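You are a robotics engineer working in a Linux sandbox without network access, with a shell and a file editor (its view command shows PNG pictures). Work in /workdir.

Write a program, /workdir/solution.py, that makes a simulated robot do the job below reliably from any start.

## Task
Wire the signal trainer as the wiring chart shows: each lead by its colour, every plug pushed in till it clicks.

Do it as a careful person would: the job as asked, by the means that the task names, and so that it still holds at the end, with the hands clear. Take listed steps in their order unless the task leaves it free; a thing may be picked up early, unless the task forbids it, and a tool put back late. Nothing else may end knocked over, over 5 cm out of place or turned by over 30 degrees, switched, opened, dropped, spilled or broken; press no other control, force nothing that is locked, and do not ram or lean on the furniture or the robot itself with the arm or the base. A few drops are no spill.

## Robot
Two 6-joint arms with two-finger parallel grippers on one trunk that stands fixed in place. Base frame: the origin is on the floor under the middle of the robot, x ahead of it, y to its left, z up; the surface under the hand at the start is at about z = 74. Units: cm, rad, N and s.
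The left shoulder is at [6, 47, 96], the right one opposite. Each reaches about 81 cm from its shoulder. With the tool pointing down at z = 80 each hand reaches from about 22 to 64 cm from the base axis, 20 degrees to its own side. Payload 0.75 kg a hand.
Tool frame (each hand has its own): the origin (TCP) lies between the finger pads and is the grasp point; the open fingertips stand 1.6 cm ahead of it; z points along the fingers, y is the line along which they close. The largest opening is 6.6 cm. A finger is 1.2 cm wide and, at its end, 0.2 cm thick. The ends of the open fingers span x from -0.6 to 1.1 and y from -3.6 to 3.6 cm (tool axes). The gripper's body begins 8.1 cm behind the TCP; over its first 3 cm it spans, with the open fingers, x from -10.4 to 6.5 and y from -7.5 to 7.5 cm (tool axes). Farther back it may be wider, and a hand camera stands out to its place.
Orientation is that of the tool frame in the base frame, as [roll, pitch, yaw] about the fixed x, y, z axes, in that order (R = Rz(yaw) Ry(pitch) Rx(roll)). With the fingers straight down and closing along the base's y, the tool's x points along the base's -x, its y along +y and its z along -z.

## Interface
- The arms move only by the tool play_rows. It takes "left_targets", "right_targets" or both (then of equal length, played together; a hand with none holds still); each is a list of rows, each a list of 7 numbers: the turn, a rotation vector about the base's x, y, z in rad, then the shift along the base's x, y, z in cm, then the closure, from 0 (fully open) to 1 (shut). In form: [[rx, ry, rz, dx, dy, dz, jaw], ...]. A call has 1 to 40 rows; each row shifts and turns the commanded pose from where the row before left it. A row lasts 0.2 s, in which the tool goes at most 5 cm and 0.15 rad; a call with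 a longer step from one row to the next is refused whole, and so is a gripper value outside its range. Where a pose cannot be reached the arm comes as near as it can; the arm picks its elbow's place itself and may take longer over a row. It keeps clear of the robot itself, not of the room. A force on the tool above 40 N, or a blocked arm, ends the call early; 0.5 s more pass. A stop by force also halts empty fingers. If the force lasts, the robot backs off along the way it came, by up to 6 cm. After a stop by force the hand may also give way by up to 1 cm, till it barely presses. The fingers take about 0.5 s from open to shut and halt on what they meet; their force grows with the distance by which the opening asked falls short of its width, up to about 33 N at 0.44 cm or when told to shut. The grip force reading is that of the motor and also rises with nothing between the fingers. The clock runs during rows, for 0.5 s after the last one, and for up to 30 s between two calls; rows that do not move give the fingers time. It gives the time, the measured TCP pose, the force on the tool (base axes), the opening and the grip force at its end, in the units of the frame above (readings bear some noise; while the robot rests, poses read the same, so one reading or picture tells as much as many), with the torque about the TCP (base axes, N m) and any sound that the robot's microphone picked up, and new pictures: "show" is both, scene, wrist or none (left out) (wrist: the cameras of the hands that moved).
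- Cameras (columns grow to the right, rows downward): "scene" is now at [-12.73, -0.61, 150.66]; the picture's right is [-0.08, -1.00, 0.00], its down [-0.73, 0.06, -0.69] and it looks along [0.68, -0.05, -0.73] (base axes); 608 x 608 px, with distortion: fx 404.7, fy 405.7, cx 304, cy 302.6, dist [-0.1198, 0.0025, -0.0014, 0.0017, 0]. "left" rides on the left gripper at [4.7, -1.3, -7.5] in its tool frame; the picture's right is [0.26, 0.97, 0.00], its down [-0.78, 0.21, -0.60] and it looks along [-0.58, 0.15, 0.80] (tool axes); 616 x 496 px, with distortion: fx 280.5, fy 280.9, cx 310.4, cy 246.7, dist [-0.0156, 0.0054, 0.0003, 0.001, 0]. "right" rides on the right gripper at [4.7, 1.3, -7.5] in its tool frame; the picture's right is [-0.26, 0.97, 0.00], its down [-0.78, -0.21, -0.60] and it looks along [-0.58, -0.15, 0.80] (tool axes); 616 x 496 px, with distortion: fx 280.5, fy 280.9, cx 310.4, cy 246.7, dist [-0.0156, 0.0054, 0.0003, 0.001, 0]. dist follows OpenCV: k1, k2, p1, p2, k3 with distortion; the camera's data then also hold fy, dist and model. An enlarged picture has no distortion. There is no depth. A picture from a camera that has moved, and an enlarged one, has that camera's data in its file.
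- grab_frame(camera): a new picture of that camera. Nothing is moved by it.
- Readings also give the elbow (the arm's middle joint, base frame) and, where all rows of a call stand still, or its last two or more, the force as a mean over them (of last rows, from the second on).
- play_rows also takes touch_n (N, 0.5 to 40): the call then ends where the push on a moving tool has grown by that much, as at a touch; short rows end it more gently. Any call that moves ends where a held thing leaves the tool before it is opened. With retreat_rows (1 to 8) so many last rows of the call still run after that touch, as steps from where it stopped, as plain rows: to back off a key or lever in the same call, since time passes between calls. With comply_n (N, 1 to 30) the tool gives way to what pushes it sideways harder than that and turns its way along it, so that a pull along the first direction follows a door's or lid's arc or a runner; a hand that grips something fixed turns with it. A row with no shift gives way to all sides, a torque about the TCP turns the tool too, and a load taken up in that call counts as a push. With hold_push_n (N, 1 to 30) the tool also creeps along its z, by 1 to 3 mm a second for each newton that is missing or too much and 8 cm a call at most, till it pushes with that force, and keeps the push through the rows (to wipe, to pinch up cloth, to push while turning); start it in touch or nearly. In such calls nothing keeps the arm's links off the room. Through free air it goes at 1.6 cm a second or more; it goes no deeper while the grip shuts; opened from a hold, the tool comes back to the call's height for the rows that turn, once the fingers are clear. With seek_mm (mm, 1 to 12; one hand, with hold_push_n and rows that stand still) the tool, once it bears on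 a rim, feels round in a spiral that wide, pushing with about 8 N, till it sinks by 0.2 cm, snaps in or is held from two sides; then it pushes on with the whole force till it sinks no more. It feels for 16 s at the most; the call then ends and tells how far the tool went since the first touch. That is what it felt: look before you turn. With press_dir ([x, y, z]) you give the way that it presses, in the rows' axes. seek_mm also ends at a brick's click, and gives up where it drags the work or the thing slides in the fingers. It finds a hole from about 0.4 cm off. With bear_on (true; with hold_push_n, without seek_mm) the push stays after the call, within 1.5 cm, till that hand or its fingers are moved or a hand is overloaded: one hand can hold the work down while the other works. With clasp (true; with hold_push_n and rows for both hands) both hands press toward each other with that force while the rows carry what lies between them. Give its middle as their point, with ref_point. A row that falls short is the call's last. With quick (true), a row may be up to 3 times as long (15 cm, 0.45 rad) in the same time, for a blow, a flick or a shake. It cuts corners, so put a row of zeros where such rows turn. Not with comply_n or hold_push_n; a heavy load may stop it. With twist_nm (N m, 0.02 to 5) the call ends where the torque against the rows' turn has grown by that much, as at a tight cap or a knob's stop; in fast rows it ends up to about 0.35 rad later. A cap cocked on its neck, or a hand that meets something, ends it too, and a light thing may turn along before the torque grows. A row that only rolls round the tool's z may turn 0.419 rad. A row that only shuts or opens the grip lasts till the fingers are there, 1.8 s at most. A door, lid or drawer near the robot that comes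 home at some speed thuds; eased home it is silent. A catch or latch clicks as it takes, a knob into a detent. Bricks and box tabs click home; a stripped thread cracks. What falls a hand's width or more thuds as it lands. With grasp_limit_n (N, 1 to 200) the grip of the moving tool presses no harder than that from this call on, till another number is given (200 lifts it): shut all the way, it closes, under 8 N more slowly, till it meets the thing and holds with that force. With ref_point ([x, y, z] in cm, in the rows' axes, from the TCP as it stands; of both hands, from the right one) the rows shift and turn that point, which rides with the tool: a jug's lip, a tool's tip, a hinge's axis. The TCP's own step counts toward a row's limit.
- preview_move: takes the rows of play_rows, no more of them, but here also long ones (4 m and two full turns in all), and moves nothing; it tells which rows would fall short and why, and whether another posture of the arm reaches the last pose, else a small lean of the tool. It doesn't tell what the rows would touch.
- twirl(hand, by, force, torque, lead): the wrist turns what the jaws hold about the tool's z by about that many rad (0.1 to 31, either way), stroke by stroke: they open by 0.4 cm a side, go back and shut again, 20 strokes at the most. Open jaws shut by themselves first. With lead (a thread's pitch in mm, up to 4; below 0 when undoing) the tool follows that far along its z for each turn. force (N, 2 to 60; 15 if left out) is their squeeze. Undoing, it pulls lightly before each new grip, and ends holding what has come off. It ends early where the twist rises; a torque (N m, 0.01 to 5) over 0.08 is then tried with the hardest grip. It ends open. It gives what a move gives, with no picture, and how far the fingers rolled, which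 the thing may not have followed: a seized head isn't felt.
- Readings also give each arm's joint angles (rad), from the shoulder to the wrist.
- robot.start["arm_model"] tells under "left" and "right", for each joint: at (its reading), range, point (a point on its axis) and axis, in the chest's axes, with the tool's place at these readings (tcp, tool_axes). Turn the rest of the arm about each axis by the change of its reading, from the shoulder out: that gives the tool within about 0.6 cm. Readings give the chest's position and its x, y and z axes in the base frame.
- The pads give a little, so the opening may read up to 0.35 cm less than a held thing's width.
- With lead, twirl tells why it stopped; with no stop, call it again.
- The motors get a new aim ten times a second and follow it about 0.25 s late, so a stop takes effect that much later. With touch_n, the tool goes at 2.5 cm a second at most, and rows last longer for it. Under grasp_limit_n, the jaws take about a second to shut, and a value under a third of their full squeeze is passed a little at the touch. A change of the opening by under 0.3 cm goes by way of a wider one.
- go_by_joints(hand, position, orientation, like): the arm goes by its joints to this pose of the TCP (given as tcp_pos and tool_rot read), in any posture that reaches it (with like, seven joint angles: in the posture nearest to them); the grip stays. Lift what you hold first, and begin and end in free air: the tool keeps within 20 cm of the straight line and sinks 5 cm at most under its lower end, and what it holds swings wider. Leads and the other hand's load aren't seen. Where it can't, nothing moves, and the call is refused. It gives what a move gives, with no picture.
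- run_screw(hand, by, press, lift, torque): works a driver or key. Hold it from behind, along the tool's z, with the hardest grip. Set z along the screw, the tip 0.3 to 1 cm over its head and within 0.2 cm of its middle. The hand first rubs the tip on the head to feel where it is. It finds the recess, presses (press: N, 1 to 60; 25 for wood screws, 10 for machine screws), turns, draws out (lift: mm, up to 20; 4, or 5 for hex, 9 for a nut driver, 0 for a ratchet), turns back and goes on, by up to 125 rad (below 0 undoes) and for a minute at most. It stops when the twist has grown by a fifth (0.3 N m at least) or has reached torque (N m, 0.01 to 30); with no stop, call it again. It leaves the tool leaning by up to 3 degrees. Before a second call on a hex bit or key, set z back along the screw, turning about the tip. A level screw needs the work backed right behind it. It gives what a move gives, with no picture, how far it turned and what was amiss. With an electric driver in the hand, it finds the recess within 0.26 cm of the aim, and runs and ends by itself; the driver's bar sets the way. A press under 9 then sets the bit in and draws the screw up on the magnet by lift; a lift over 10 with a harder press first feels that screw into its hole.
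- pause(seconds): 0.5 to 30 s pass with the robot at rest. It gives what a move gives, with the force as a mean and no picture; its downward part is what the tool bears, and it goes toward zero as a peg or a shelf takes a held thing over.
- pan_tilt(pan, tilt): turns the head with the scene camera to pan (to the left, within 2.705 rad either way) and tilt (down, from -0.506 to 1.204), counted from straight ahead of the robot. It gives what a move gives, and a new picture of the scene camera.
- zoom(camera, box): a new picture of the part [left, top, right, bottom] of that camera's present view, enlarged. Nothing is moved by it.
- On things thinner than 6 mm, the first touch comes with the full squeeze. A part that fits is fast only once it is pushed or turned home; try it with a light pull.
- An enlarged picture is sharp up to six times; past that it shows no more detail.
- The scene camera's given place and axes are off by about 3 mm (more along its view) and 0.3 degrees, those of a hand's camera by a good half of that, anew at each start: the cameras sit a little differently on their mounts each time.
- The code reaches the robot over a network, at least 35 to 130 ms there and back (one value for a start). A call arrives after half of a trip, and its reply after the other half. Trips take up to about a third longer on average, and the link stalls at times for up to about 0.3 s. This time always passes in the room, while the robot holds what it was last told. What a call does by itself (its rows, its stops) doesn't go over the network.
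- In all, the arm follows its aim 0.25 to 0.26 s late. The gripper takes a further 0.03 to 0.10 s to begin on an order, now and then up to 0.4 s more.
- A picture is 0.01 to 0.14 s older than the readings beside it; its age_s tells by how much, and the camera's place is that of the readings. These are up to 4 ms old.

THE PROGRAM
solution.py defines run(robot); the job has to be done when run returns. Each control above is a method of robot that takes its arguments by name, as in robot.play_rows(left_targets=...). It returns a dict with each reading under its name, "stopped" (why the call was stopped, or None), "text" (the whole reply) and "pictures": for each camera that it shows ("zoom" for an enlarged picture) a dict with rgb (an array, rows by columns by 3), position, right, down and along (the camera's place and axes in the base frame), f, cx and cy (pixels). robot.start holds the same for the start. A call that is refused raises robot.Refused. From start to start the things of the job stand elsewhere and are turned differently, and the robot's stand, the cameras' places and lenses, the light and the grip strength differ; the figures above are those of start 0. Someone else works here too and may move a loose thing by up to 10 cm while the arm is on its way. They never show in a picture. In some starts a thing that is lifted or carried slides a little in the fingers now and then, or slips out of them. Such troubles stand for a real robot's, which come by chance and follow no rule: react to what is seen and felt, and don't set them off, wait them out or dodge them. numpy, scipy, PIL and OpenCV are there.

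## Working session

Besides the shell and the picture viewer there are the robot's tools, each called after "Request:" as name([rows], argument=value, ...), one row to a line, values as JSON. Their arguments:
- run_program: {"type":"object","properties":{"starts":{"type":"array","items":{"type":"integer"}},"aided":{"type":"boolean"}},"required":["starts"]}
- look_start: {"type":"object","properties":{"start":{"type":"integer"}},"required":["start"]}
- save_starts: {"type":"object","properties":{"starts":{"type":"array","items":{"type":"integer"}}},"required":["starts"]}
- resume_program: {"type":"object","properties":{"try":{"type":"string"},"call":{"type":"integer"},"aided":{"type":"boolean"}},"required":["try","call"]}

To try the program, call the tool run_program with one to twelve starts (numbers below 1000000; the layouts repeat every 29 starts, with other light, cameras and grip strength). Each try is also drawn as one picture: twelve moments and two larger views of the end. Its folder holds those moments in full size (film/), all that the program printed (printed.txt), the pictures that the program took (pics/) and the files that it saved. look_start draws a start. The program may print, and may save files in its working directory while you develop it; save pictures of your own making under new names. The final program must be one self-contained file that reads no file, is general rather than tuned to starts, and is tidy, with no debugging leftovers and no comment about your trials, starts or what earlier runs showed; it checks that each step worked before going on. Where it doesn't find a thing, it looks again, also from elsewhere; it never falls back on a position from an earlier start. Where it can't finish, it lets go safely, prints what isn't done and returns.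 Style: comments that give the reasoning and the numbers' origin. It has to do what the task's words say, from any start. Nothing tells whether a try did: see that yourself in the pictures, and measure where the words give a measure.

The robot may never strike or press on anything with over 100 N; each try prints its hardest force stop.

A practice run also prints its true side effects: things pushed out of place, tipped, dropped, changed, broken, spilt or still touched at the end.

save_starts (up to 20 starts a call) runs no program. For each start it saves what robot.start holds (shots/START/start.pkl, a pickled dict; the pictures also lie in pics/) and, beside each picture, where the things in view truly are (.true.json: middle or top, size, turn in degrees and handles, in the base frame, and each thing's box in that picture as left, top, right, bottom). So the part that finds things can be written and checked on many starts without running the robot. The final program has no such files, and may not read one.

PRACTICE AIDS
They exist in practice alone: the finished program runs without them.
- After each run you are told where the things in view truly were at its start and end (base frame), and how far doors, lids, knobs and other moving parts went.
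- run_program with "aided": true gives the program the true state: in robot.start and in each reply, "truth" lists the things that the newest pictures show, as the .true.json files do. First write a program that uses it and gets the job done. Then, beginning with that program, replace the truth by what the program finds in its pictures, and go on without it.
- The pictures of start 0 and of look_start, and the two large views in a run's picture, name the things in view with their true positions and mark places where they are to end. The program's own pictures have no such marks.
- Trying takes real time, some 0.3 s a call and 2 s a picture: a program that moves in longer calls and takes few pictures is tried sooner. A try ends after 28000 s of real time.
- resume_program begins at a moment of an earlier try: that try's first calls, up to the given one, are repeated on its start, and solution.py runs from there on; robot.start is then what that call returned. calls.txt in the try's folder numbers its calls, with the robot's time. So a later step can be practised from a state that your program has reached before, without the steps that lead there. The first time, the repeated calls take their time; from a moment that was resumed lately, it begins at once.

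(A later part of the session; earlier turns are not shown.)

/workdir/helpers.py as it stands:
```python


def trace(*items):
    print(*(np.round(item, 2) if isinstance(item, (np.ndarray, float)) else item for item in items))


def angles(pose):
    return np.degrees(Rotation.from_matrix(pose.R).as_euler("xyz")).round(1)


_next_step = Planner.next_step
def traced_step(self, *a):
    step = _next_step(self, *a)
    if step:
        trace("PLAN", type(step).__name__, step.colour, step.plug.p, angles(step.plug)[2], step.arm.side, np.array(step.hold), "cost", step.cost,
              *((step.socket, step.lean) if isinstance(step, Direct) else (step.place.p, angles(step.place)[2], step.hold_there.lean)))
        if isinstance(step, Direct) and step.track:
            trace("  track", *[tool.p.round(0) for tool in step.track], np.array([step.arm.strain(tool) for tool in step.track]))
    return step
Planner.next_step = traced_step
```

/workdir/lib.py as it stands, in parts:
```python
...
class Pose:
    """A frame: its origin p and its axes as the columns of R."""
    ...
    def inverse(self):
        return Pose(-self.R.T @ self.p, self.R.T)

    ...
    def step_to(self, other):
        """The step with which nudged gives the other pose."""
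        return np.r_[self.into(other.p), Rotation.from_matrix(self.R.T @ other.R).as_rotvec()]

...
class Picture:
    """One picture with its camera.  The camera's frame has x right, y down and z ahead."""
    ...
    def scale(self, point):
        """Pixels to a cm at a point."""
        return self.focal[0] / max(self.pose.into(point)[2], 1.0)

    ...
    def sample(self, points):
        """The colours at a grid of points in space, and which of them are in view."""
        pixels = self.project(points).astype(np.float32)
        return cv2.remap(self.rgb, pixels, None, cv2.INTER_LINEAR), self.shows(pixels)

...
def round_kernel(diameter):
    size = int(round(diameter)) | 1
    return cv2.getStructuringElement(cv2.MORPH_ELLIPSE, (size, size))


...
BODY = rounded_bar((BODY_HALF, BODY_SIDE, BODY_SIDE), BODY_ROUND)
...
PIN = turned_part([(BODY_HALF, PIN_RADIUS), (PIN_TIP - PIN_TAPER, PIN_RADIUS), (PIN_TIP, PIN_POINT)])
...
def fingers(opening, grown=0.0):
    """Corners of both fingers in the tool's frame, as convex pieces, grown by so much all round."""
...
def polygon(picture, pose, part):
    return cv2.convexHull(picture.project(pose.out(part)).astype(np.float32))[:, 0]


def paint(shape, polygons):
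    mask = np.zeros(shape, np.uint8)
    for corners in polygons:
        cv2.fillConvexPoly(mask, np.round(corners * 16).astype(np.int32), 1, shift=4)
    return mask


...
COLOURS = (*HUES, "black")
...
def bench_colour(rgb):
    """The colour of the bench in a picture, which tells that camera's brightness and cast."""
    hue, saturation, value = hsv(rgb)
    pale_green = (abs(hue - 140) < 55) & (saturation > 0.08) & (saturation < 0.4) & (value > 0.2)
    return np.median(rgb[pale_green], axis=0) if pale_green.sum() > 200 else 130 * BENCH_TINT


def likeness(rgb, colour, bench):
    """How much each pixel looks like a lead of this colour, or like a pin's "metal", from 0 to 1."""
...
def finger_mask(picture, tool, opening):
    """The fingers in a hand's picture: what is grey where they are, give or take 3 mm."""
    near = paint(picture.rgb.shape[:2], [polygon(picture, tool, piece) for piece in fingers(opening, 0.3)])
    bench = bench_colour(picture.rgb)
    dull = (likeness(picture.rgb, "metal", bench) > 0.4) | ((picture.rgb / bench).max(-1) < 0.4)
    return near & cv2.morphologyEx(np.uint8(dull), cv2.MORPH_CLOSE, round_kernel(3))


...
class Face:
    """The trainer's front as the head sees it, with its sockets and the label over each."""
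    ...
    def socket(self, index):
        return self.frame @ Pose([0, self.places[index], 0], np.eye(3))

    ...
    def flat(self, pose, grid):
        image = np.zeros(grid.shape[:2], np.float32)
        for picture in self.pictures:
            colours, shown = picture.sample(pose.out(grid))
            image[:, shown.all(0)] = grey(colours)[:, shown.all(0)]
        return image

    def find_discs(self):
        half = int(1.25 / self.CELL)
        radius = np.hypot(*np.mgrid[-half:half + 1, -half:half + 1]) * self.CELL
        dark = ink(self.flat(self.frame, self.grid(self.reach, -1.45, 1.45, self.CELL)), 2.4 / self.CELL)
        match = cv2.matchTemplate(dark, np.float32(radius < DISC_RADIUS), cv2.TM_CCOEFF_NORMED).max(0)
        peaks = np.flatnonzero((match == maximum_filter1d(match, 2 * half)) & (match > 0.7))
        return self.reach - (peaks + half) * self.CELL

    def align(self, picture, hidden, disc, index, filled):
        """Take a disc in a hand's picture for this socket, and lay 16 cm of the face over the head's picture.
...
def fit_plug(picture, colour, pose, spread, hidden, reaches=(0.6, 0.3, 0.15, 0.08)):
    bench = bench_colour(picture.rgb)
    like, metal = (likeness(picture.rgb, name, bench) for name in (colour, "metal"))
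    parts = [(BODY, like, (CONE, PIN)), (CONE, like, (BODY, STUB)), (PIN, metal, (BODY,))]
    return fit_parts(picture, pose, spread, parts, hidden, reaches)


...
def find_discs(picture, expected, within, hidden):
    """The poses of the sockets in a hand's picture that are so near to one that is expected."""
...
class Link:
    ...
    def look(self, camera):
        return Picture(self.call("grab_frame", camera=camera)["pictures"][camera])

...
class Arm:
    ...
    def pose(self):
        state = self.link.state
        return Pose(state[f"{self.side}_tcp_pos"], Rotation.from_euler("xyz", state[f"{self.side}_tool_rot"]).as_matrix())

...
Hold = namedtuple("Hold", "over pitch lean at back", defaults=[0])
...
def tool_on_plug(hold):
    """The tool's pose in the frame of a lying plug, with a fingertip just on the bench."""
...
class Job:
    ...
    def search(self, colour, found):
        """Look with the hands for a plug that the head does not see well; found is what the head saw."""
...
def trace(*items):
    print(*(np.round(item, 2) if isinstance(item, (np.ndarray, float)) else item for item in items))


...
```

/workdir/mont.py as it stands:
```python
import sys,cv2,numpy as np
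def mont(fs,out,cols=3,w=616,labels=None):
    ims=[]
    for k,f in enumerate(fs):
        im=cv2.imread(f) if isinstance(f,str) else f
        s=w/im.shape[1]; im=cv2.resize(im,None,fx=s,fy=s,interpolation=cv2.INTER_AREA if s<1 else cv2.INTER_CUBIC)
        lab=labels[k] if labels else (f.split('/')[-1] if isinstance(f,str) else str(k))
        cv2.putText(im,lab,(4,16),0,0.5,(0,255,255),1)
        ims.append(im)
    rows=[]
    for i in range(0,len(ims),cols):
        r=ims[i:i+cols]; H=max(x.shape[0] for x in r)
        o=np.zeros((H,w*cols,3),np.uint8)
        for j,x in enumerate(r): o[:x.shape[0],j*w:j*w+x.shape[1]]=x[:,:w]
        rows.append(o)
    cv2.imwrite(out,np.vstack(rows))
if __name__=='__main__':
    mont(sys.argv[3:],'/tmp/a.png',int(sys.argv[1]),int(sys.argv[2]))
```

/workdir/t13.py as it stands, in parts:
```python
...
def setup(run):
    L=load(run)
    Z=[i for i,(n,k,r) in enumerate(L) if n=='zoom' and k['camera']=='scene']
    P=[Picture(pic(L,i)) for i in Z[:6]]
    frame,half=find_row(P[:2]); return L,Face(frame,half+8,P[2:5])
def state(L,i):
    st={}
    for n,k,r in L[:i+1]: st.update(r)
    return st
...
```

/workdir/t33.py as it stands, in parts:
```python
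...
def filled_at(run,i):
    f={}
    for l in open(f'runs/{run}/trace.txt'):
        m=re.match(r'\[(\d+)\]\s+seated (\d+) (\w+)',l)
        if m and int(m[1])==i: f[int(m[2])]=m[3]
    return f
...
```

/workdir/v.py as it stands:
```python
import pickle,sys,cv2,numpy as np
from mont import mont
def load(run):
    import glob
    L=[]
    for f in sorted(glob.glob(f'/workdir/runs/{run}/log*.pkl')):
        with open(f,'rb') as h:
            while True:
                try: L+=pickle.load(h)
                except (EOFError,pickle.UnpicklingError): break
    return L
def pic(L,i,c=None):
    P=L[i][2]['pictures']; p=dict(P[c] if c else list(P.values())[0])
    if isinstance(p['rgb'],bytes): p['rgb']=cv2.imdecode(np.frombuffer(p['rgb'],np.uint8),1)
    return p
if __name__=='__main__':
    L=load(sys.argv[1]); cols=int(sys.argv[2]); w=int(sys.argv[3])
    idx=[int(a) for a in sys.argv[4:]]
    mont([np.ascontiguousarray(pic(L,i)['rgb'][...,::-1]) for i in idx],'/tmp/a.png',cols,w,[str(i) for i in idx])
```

View /tmp/a.png

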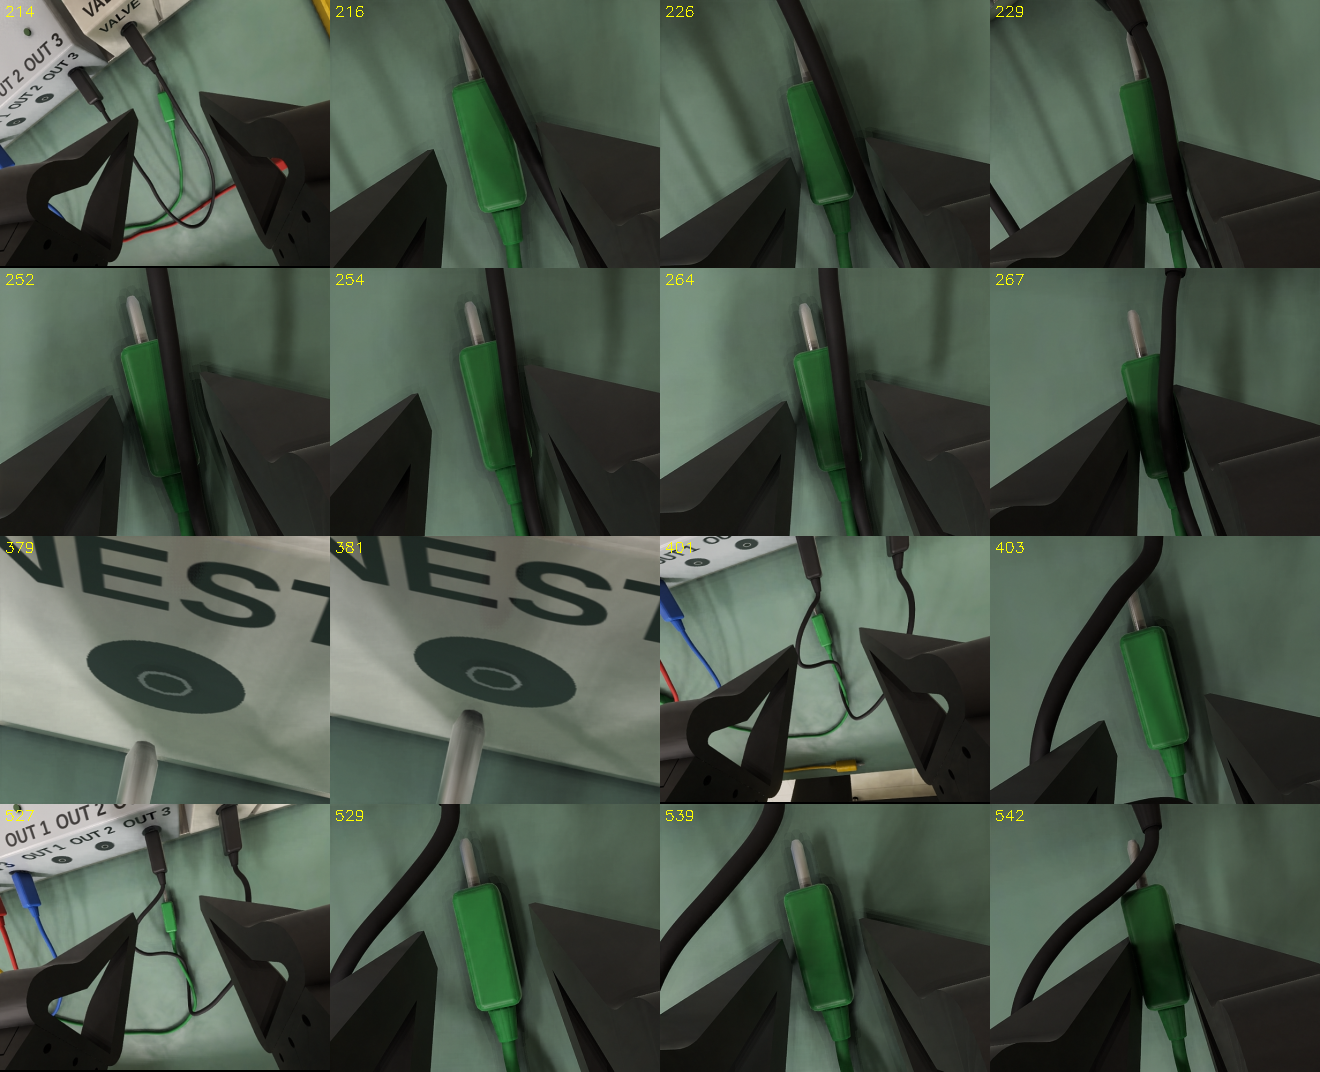

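```bash
cd /workdir && cat t13.py | head -30; cat > t47.py <<'E'
# cache post-lift pictures with fitted plug poses
from t33 import *
import glob,pickle
out=[]
for r in sorted(glob.glob('runs/01[89]_*')+glob.glob('runs/020_*')):
    run=r[5:]; L=load(run)
    if not L: continue
    plan=None
    for l in open(f'runs/{run}/trace.txt'):
        if 'PLAN' in l: plan=l
        if 'gripped' in l and 'Direct' in plan:
            i=int(re.match(r'\[(\d+)',l)[1])+2
            if i>=len(L) or L[i][0]!='zoom': continue
            c=plan.split()[3]; side='left' if ' left ' in plan else 'right'
            h=list(map(float,re.search(side+r' \[([^\]]*)\]',plan)[1].split()))
            st=state(L,i); tool=Pose(st[f'{side}_tcp_pos'],Rotation.from_euler('xyz',st[f'{side}_tool_rot']).as_matrix()); op=st[f'{side}_opening']
            p=Picture(pic(L,i)); guess=tool@tool_on_plug(Hold(True,h[1],0,h[3])).inverse()
            hid=finger_mask(p,tool,op); pose,share=fit_plug(p,c,guess,[0.4,0.15,0.3,0.03 if op<1.3 else 0.25,0.12,0.03],hid)
            out.append((run,i,c,L[i][2]['pictures']['zoom'],(tool.p,tool.R),op,(pose.p,pose.R),share))
pickle.dump(out,open('/tmp/lift.pkl','wb')); print(len(out))
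E
python3 t47.py
cat > t48.py <<'E'
from lib import *
import pickle
from mont import mont
rows=[]
for run,i,c,d,tool,op,plug,share in pickle.load(open('/tmp/lift.pkl','rb')):
    p=Picture({**d,'rgb':cv2.imdecode(np.frombuffer(d['rgb'],np.uint8),1)}); tool=Pose(*tool); plug=Pose(*plug); s=p.scale(plug.p)
    b=bench_colour(p.rgb); shape=p.rgb.shape[:2]
    foreign=np.max([likeness(p.rgb,o,b) for o in COLOURS if o!=c],0)>0.6
    foreign&=paint(shape,[polygon(p,tool,q) for q in fingers(op,0.15)])==0
    foreign=cv2.morphologyEx(np.uint8(foreign),cv2.MORPH_OPEN,round_kernel(0.33*s))
    body=cv2.erode(paint(shape,[polygon(p,plug,BODY)]),round_kernel(0.15*s)); pin=paint(shape,[polygon(p,plug,PIN)])&~body
    rows.append(((foreign&body).sum()/s**2,(foreign&pin).sum()/s**2,run,i,share,p.rgb))
rows.sort(key=lambda r:-(r[0]+r[1]))
print(np.array([r[0]+r[1] for r in rows[:40]]).round(2))
mont([np.ascontiguousarray(r[5][...,::-1]) for r in rows[:18]],'/tmp/a.png',6,240,[f'{r[2][9:]}:{r[3]} {r[0]:.2f} {r[1]:.2f}' for r in rows[:18]])
E
python3 t48.py
```

```text
from t9 import *
import lib
def setup(run):
    L=load(run)
    Z=[i for i,(n,k,r) in enumerate(L) if n=='zoom' and k['camera']=='scene']
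    P=[Picture(pic(L,i)) for i in Z[:6]]
    frame,half=find_row(P[:2]); return L,Face(frame,half+8,P[2:5])
def state(L,i):
    st={}
    for n,k,r in L[:i+1]: st.update(r)
    return st
if __name__=='__main__':
    L,face=setup('011_start4'); st=state(L,20); P=Picture(pic(L,20))
    ims=[]
    cw=lib.cut_word
    def spy(d,l):
        w=cw(d,l); ims.append(cv2.cvtColor(np.uint8(255-255*d),cv2.COLOR_GRAY2BGR))
        if w is not None: ims.append(cv2.cvtColor(np.uint8(255-255*w),cv2.COLOR_GRAY2BGR)); print(np.round([word_match(w,x) for x in face.words],2))
        return w
    lib.cut_word=spy
    print(lib.find_socket(P,face,1,finger_mask(P,toolpose(st,'left'),1.2)))
    ims.append(cv2.cvtColor(np.uint8(255-255*face.words[1]),cv2.COLOR_GRAY2BGR))
    mont(ims,'/tmp/a.png',4,350)
289
[0.66 0.58 0.2  0.1  0.   0.   0.   0.   0.   0.   0.   0.   0.   0.
 0.   0.   0.   0.   0.   0.   0.   0.   0.   0.   0.   0.   0.   0.
 0.   0.   0.   0.   0.   0.   0.   0.   0.   0.   0.   0.  ]
```

View /tmp/a.png

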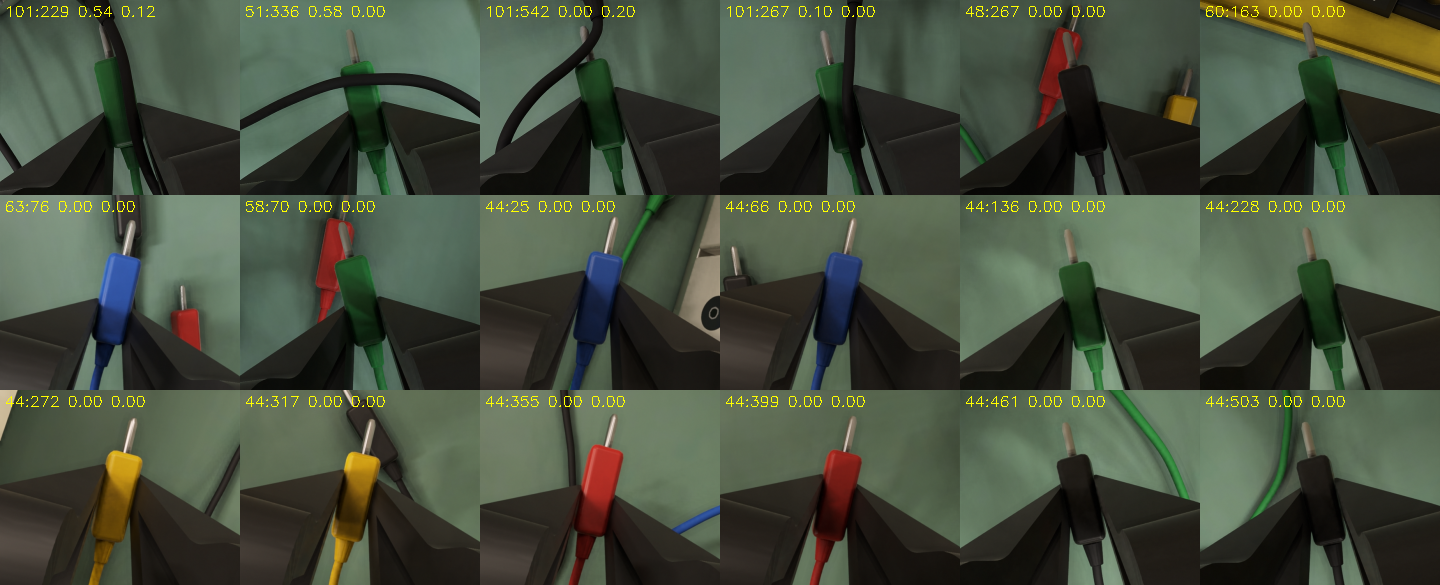

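```bash
cd /workdir && python3 - <<'E'
import pickle,numpy as np
print(np.sort([r[-1] for r in pickle.load(open('/tmp/lift.pkl','rb'))])[:8].round(2))
E
cat > tr.py <<'E'
import sys,re
run,a,b=sys.argv[1],int(sys.argv[2]),int(sys.argv[3])
for l in open(f'/workdir/runs/{run}/trace.txt'):
    m=re.match(r'\[(\d+)\]',l)
    if m and a<=int(m[1])<=b and not re.search('lower|seated',l): print(re.sub(r' +',' ',l.rstrip())[:170])
E
python3 tr.py 020_start105 235 262; echo; python3 tr.py 020_start103 346 372; echo;  python3 tr.py 020_start115 345 400
```

```text
[0.43 0.43 0.45 0.45 0.46 0.48 0.48 0.49]
[238] travel right [ 30. -42. 100.] [-3.23]
[241] PLUGS blue:0.95(52 22 40),0.84(37 2 -10) yellow:0.88(23 26 90),0.87(26 -17 -90) black:0.70(32 -5 -100),0.69(36 39 80)
[241] PLAN Direct blue [52.12 22.38 74.65] 40.0 left [1. 0.49 0. 0. 0. ] cost 1.2 5 0.17
[241] track [56. 26. 87.] [ 43. 25. 128.] [ 36. 34. 123.] [36. 5. 96.] [0.36 0.07 0. 0. ]
[241] travel left [51.58 21.92 84.49] [-2.89]
[243] hover fit 0.88 [52.23 22.01 74.82] [ 0.8 -1.2 38.8] 0.94
[245] refit [-0.25 -0.01 -0.03 -0.41 1.41 -0.23] [ 0.4 0.2 38.6] 0.88
[255] refit [-0.09 0.02 -0.02 -3.12 1.94 -0.27] [-2.7 2.1 38.2] 0.79
[255] grasp miss [ 0.11 0. -0.14]
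[256] gripped 1.19
[258] refit [-0.02 -0.07 0. 0.43 1.28 0.38] [ 1. 4. 39.5] 0.48
[259] SETBACK the left hand was stopped: stopped in row 10 (left hand): the force on the tool passed its limit at 40 N (the readings are from after the stop); the command
[259] travel left [42.71 17.38 78.49] [-0.26]

[346] PLUGS red:0.90(34 -34 -90),0.88(36 9 90) yellow:0.96(27 -2 90),0.93(29 -46 -90) green:0.78(44 -38 -80)
[346] PLAN Direct green [ 43.88 -37.88 74.65] -80.0 right [ 1. 0.49 0. -0.7 0. ] cost 1.16 10 0.26
[346] travel right [ 43.63 -36.49 84.49] [-6.25]
[348] hover fit 0.87 [ 42.03 -38.21 74.43] [-32.1 -0.7 -73.5] 0.91
[350] refit [ 0.68 -0.09 0.08 -21.13 8.19 6.3 ] [-53.4 9.6 -74.4] 0.85
[361] refit [-0.01 0.01 0.12 -6.81 -4.33 2.79] [-59.4 9.6 -69.2] 0.81
[361] grasp miss [ 0.02 -0.11 0.2 ]
[362] gripped 1.16
[364] refit [ 0.04 -0.07 0.02 -0.14 -1.38 -1.2 ] [ -0.1 8.3 -75.4] 0.66
[364] travel right [ 47.52 -35.6 84.41] [-3.62]
[366] labels 0.9628996 0.36226833
[366] socket [-1.46 -1.8 -0.86 1.66 1.74 -5.4 ]
[368] refit [-0.04 -0.02 -0.14 1.68 0.3 0.3 ] [-12.7 3. -5.5] 0.65
[369] SETBACK the socket does not show where it should
[369] travel right [ 43.23 -25.5 78.49] [-0.03]

[350] refit [ 0.02 0.03 -0.03 0.55 -0.66 -0.02] [ -0.8 -0.2 -79.3] 0.71
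[350] grasp miss [ 0.01 0.08 -0.07]
[351] gripped 1.22
[353] refit [-0.02 0.08 0.01 0.15 0.13 -0.63] [ 0.4 0.3 -79.8] 0.6
[353] FAULT slide [ 0.03 0. -0. 0. 0.03 0. ]
[355] travel right [47.27 -7.66 84.1 ] [-3.46]
[357] labels 0.6033767 0.4025093
[357] socket [ 0.28 -3.8 -0.23 5.05 -0.99 6.56]
[359] refit [-0.18 -0.02 0.01 1.93 -1.52 0.48] [17.2 -2.2 6.8] 0.51
[360] SETBACK the socket does not show where it should
[360] travel right [ 40.25 -12.01 78.49] [-0.31]
[369] travel right [ 30. -42. 100.] [-5.24]
[372] PLUGS red:0.94(41 -12 -50),0.80(27 -21 -50) yellow:0.90(28 6 80),0.87(24 -37 -90)
[372] PLAN Direct red [ 41.12 -12.38 74.65] -50.0 right [1. 0.49 0. 0. 0. ] cost 7.44 4 -0.17
[372] track [ 45. -16. 87.] [ 43. -15. 128.] [ 37. -4. 122.] [ 37. -23. 105.] [0.22 0.54 0.89 0. ]
[372] travel right [ 40.67 -11.83 84.49] [-4.6]
[374] hover fit 0.88 [ 41.05 -12.16 74.48] [ -0.1 -0.2 -45.8] 0.94
[376] refit [-0.03 -0.03 0.13 -0.74 1.27 -0.02] [ -0.8 1.1 -45.9] 0.88
[387] refit [ 0.03 0.07 0.01 0.67 -1.25 0.04] [ -0.2 -0.2 -45.8] 0.75
[387] grasp miss [ 0.12 -0.07 -0.04]
[388] gripped 1.22
[390] refit [ 0.02 0.04 0.01 1.32 -0.49 -1.01] [ 0.8 -0.3 -47. ] 0.57
[392] travel right [47.19 -7.62 84.1 ] [-3.46]
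[394] labels 0.5918706 0.42581946
[394] socket [ 0.32 -3.82 -0.18 5.31 -1.16 6.46]
[396] refit [-0.12 0.03 0. 2.91 -0.46 0.77] [19.6 -1.7 7.1] 0.54
[397] SETBACK the socket does not show where it should
[397] travel right [ 40.25 -12.01 78.49] [-0.43]
```

```bash
cd /workdir && python3 - <<'E'
from v import *
ims=[];names=[]
for run,idx in (('020_start115',(356,357,360,394)),('020_start103',(365,366,368,369))):
    L=load(run)
    for i in range(idx[0],idx[0]+6):
        if L[i][2].get('pictures'): ims.append(np.ascontiguousarray(pic(L,i)['rgb'][...,::-1])); names.append(f'{run[9:]}:{i}')
mont(ims,'/tmp/a.png',3,500,names)
E
python3 tr.py 020_start115 328 345; grep -h "labels" runs/01[789]*/trace.txt runs/020*/trace.txt | awk '{print $3, $4}' | sort -n | head -12 | tr '\n' ';'; grep -h "  socket \[" runs/01[789]*/trace.txt runs/020*/trace.txt | sed 's/.*socket \[//; s/\]//' | python3 -c "
import sys,numpy as np
A=np.array([list(map(float,l.split())) for l in sys.stdin]); print(len(A)); print(np.percentile(A,[0,0.5,2,50,98,99.5,100],axis=0).round(2))"
```

```text
[328] ask [ 0.6 -0.04 0.07 3. ] [ 0.61 -0.07 0.09] [-9.9 -4.2 2. ]
[329] ask [ 0.9 -0.04 0.07 3. ] [ 0.76 -0.05 0.07] [-15.3 -7.3 4.6]
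[330] ask [ 1.2 -0.04 0.07 8. ] [ 1.19 -0.11 0.08] [-18.6 -6.1 2.3] snap
[331] ask [ 1.19 -0.04 0.07 0. ] [ 1.27 -0.1 0.08] [-4.6 -0.8 4.4] snap
[333] travel right [ 30. -42. 100.] [-3.53]
[336] PLUGS red:0.92(40 -40 -80),0.81(38 3 90) yellow:0.90(28 6 80),0.86(24 -37 -90)
[336] PLAN Direct red [ 39.5 -40.5 74.65] -80.0 right [1. 0.49 0. 0. 0. ] cost 7.34 4 -0.17
[336] track [ 40. -46. 87.] [ 39. -36. 128.] [ 37. -4. 122.] [ 37. -23. 105.] [0. 0. 0.89 0. ]
[336] travel right [ 39.38 -39.8 84.49] [-6.25]
[338] hover fit 0.95 [ 39.58 -40.4 74.6 ] [ -0.3 -0.5 -79.5] 0.97
[340] refit [ 0.02 -0. -0.04 -1.05 0.94 0.26] [ -1.3 0.5 -79.3] 0.86
-0.10357772 -0.11749569;0.30390808 0.20751745;0.48235252 0.44120634;0.514377 0.3999154;0.5462732 0.3056976;0.56276715 0.4133583;0.56404907 0.3975179;0.57493603 0.4563815;0.575568 0.37565637;0.5770119 0.5143806;0.58235943 0.31084198;0.58857733 0.43284538;398
[[-1.46 -3.82 -2.   -3.57 -3.81 -7.31]
 [-1.29 -2.56 -1.56 -2.94 -3.6  -6.75]
 [-1.15 -2.17 -1.29 -2.72 -3.12 -6.21]
 [-0.1  -0.01 -0.25  0.5   0.2  -0.35]
 [ 0.94  1.63  0.82  3.85  3.66  5.59]
 [ 1.26  2.25  1.22  4.48  4.22  6.64]
 [ 1.61  2.43  1.35  5.31  5.    6.93]]
```

View /tmp/a.png

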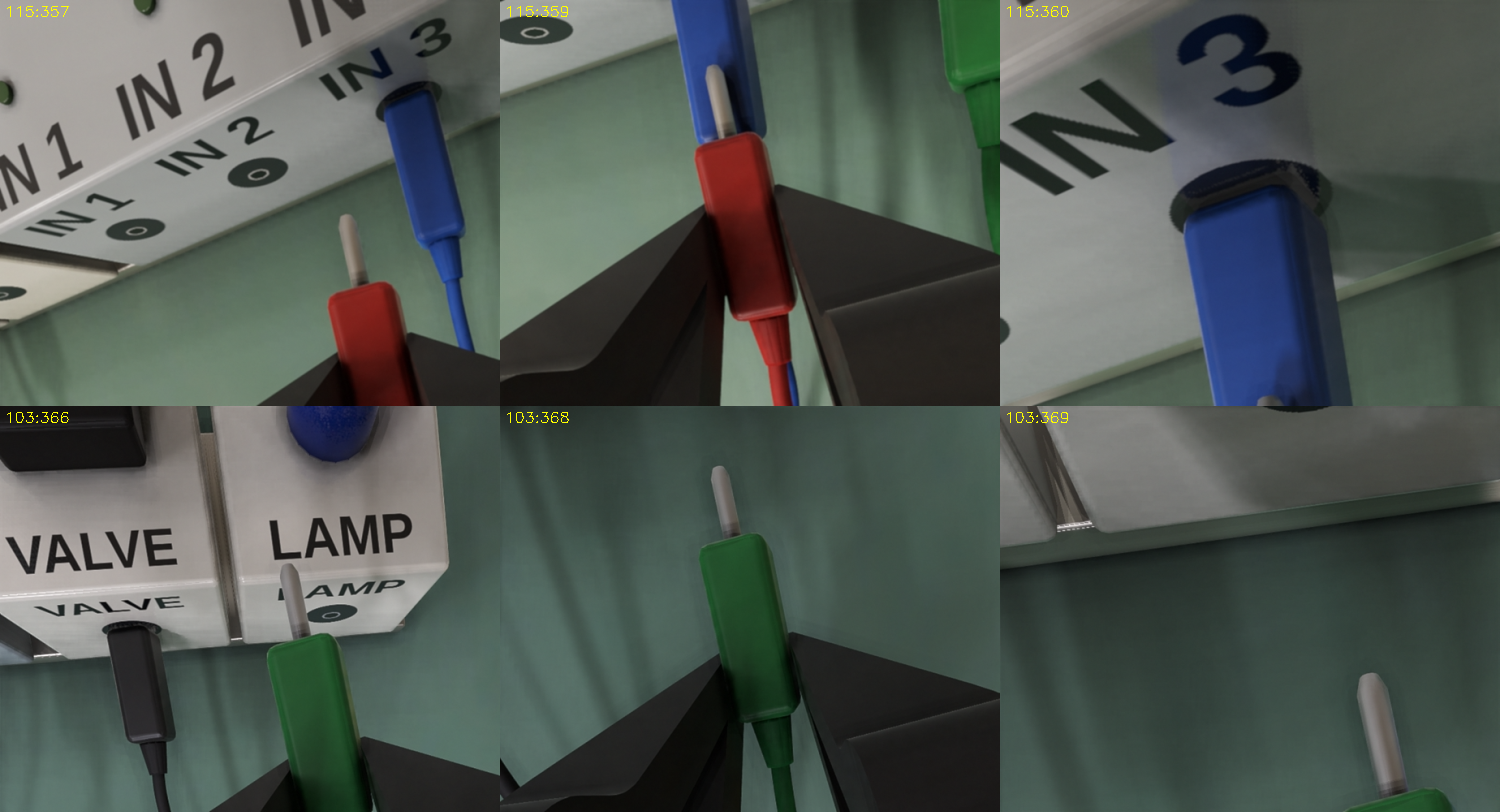

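```bash
cd /workdir && cat > t49.py <<'E'
# cache all lookout pictures
from t33 import *
import glob,pickle
out=[];faces={}
for r in sorted(glob.glob('runs/01[789]_*')+glob.glob('runs/02*_*')):
    run=r[5:]; L=load(run)
    if not L: continue
    Z=[i for i,(n,k,r_) in enumerate(L) if n=='zoom' and k['camera']=='scene']
    L,face=setup(run); faces[run]=(face.frame.p,face.frame.R,face.reach,[L[i][2]['pictures']['zoom'] for i in Z[2:5]])
    plan=None;last=None
    for l in open(f'runs/{run}/trace.txt'):
        if 'PLAN' in l: plan=l; pi=int(re.match(r'\[(\d+)',l)[1])
        if 'labels' in l:
            i=int(re.match(r'\[(\d+)',l)[1])
            if i==last or i>=len(L): continue
            last=i
            c=plan.split()[3]; side='left' if ' left ' in plan else 'right'; index=int(plan.split()[-2])
            h=list(map(float,re.search(side+r' \[([^\]]*)\]',plan)[1].split()))
            st=state(L,i); tool=Pose(st[f'{side}_tcp_pos'],Rotation.from_euler('xyz',st[f'{side}_tool_rot']).as_matrix()); op=st[f'{side}_opening']
            p=Picture(pic(L,i)); guess=tool@tool_on_plug(Hold(True,h[1],0,h[3])).inverse()
            hid=finger_mask(p,tool,op); plug,share=fit_plug(p,c,guess,[0.4,0.15,0.3,0.03 if op<1.3 else 0.25,0.12,0.03],hid)
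            hid=hid|cv2.dilate(paint(p.rgb.shape[:2], [polygon(p, plug, part) for part in (BODY, PIN)]), round_kernel(0.2 * p.scale(plug.p)))
            out.append((run,i,index,side,L[i][2]['pictures']['zoom'],np.packbits(hid),filled_at(run,pi),l.split()[2:4]))
pickle.dump((faces,out),open('/tmp/look.pkl','wb')); print(len(out))
E
python3 t49.py; cat > t50.py <<'E'
from lib import *
import pickle,sys
from mont import mont
faces,out=pickle.load(open('/tmp/look.pkl','rb'))
def P(d): return Picture({**d,'rgb':cv2.imdecode(np.frombuffer(d['rgb'],np.uint8),1)} if isinstance(d['rgb'],bytes) else d)
F={}
def face_of(run):
    if run not in F: p,R,reach,pics=faces[run]; F[run]=Face(Pose(p,R),reach,[P(d) for d in pics])
    return F[run]
def case(o):
    run,i,index,side,d,hid,filled,old=o; p=P(d)
    return face_of(run),p,np.unpackbits(hid)[:p.rgb[...,0].size].reshape(p.rgb.shape[:2]),index,filled
if __name__=='__main__':
  np.set_printoptions(precision=2,suppress=True); ims=[]
  for arg in sys.argv[1:]:
    o=next(o for o in out if f'{o[0][9:]}:{o[1]}'==arg); face,p,hid,index,filled=case(o); ex=face.socket(index)
    for disc in find_discs(p,ex,4.5,hid):
        print('disc',ex.step_to(disc)*[1,1,1,57,57,57])
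        for g in (index-1,index,index+1):
            if g>10 or g<0: continue
            m,fr=face.align(p,hid,disc,g,filled); s=fr@face.frame.inverse()@face.socket(g)
            print('  ',g,round(m,2),disc.step_to(s)*[1,1,1,57,57,57])
            grid=face.grid(8,-1.2,2.7,0.04)
            ims.append(np.vstack([p.sample(s.out(grid))[0][...,::-1],np.dstack([np.uint8(face.flat(face.socket(g),grid))]*3)]))
  mont(ims,'/tmp/a.png',3,420)
E
python3 t50.py 115:357
```

```text
370
disc [-0.2   0.54  0.    0.   -1.45  2.51]
   3 0.6 [-0.03  0.11  0.16  5.11  0.34  3.99]
   4 0.4 [ 0.42  0.47 -0.71  2.54  0.47  2.54]
   5 0.34 [ 1.08  1.36 -2.03  1.28  2.63  1.92]
disc [-0.5   5.    0.11  0.   -1.7   2.22]
   3 0.72 [ 0.23  0.37 -0.43  1.21  0.83  1.66]
   4 0.16 [ 2.25  3.45 -4.57 -0.12  1.48  0.07]
   5 0.17 [ 2.81  4.12 -4.97  6.02 -9.03  2.92]
```

View /tmp/a.png

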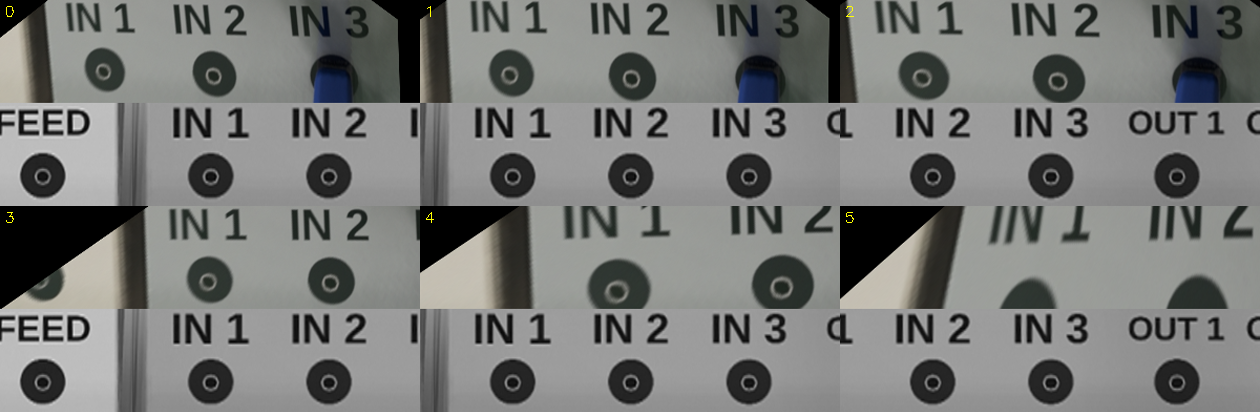

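```bash
cd /workdir && cat > t51.py <<'E'
from t50 import *
import time
from multiprocessing import Pool
def one(k):
    o=out[k]; face,p,hid,index,filled=case(o); ex=face.socket(index); res=[]; t=time.time()
    for disc in list(find_discs(p,ex,4.5,hid))[:1]:
        for g in (index-1,index,index+1):
            if g>10 or g<0: continue
            m,fr=face.align(p,hid,disc,g,filled); s=fr@face.frame.inverse()@ex
            res.append((m,g,ex.step_to(s)))
    return k,sorted(res,key=first)[::-1],time.time()-t
if __name__=='__main__':
    np.set_printoptions(precision=2,suppress=True,linewidth=200); cv2.setNumThreads(1)
    R=[r for r in Pool(2).map(one,range(0,len(out),int(sys.argv[1])),chunksize=10) if r[1]]
    best=np.array([r[1][0][0] for r in R]); sec=np.array([r[1][1][0] for r in R])
    print(len(R),'t',np.mean([r[2] for r in R]).round(2),'best',np.percentile(best,[0,1,5,25,50]),'second',np.percentile(sec,[50,95,99,100]),'margin',np.percentile(best-sec,[0,1,5,25,50]))
    for k,res,t in sorted(R,key=lambda r:min(r[1][0][0]-r[1][1][0],r[1][0][0]-0.45))[:10]:
        o=out[k]; print(f'{o[0][9:]}:{o[1]}',o[2],o[3],[(g,round(float(m),2)) for m,g,s in res],res[0][2]*[1,1,1,57,57,57])
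    S=np.array([r[1][0][2] for r in R])*[1,1,1,57,57,57]; print(np.percentile(S,[0,1,99,100],axis=0))
E
nproc; python3 t51.py 1
```

```text
2
370 t 1.39 best [-0.1   0.55  0.64  0.81  0.9 ] second [0.43 0.69 0.75 0.84] margin [0.01 0.1  0.2  0.28 0.37]
107:377 8 left [(8, -0.1), (7, -0.12), (9, -0.2)] [ 3.48  0.17 -2.76  0.72 -3.45  1.01]
106:504 5 left [(4, 0.3), (6, 0.21), (5, 0.17)] [-1.72 -3.84  0.97  4.72 -4.82 -5.27]
115:623 0 left [(0, 0.51), (1, 0.31)] [-0.23  1.57 -1.31 -0.42  3.35  6.86]
106:553 1 left [(2, 0.58), (0, 0.51), (1, 0.51)] [ 1.17  5.73  0.    4.81 -6.06 -5.25]
71:326 9 right [(9, 0.52), (10, 0.42), (8, 0.16)] [ 0.29 -1.93 -1.71  1.88  3.54 -4.22]
8:440 9 right [(9, 0.56), (10, 0.47), (8, 0.07)] [-0.85 -1.02 -2.02  1.55  3.55 -5.08]
103:31 5 right [(5, 0.89), (4, 0.79), (6, 0.5)] [-1.09 -1.55 -1.06  2.13  3.15 -4.14]
65:352 9 right [(9, 0.56), (10, 0.4), (8, 0.06)] [-0.33 -0.21 -1.11  2.46  0.92 -1.95]
60:254 9 right [(9, 0.57), (10, 0.41), (8, 0.22)] [-0.69  1.34 -0.57  0.25  1.    1.57]
51:296 0 left [(0, 0.58), (1, 0.32)] [-0.23 -1.07 -1.36 -0.25  1.12  1.22]
[[-1.72 -3.84 -2.76 -3.57 -6.06 -7.31]
 [-1.26 -2.52 -1.39 -2.87 -3.6  -6.58]
 [ 1.2   2.14  1.04  4.45  3.65  6.49]
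 [ 3.48  5.73  1.35  5.31  5.    7.01]]
```

```bash
cd /workdir && ls && wc -l src/* && cat build.py
```

```text
bl.py
build.py
col.py
dev.py
ed.py
exp_base.py
faults.py
final_preview.txt
fr.py
fr2.py
fr3.py
g1.py
helpers.py
kin.py
lib.py
mont.py
pics
runs
sc.py
shots
solution.py
src
src_012
src_015
src_017
src_018
src_019
start0
t1.py
t10.py
t11.py
t12.py
t13.py
t14.py
t15.py
t16.py
t17.py
t18.py
t19.py
t2.py
t20.py
t21.py
t22.py
t23.py
t24.py
t25.py
t26.py
t27.py
t28.py
t29.py
t3.py
t30.py
t31.py
t32.py
t33.py
t34.py
t35.py
t36.py
t37.py
t38.py
t39.py
t4.py
t40.py
t41.py
t42.py
t43.py
t44.py
t45.py
t46.py
t47.py
t48.py
t49.py
t5.py
t50.py
t51.py
t6.py
t7.py
t8.py
t9.py
tr.py
trace.txt
undef.py
v.py
x1.py
  174 src/a_geom.py
  116 src/b_shape.py
  153 src/c_bench.py
  186 src/d_trainer.py
   80 src/e_near.py
  179 src/f_arm.py
  338 src/g_plan.py
  439 src/h_job.py
 1665 total
import glob,sys,ast
src=''.join(open(f).read() for f in sorted(glob.glob('/workdir/src/[a-z]_*.py')))
helpers=open('/workdir/helpers.py').read()
open('/workdir/lib.py','w').write(src+helpers)
def stripped(src):
    drop=set()
    for n in ast.walk(ast.parse(src)):
        if isinstance(n,ast.Expr) and isinstance(n.value,ast.Call) and getattr(n.value.func,'id','')=='trace':
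            drop|=set(range(n.lineno-1,n.end_lineno))
    return ''.join(l for k,l in enumerate(src.splitlines(True)) if k not in drop)
open('/workdir/final_preview.txt','w').write(stripped(src))
if len(sys.argv)>1:
    open('/workdir/solution.py','w').write(stripped(src) if sys.argv[1]=='final' else src+helpers+''.join(open(f).read() for f in sys.argv[1:]))
```

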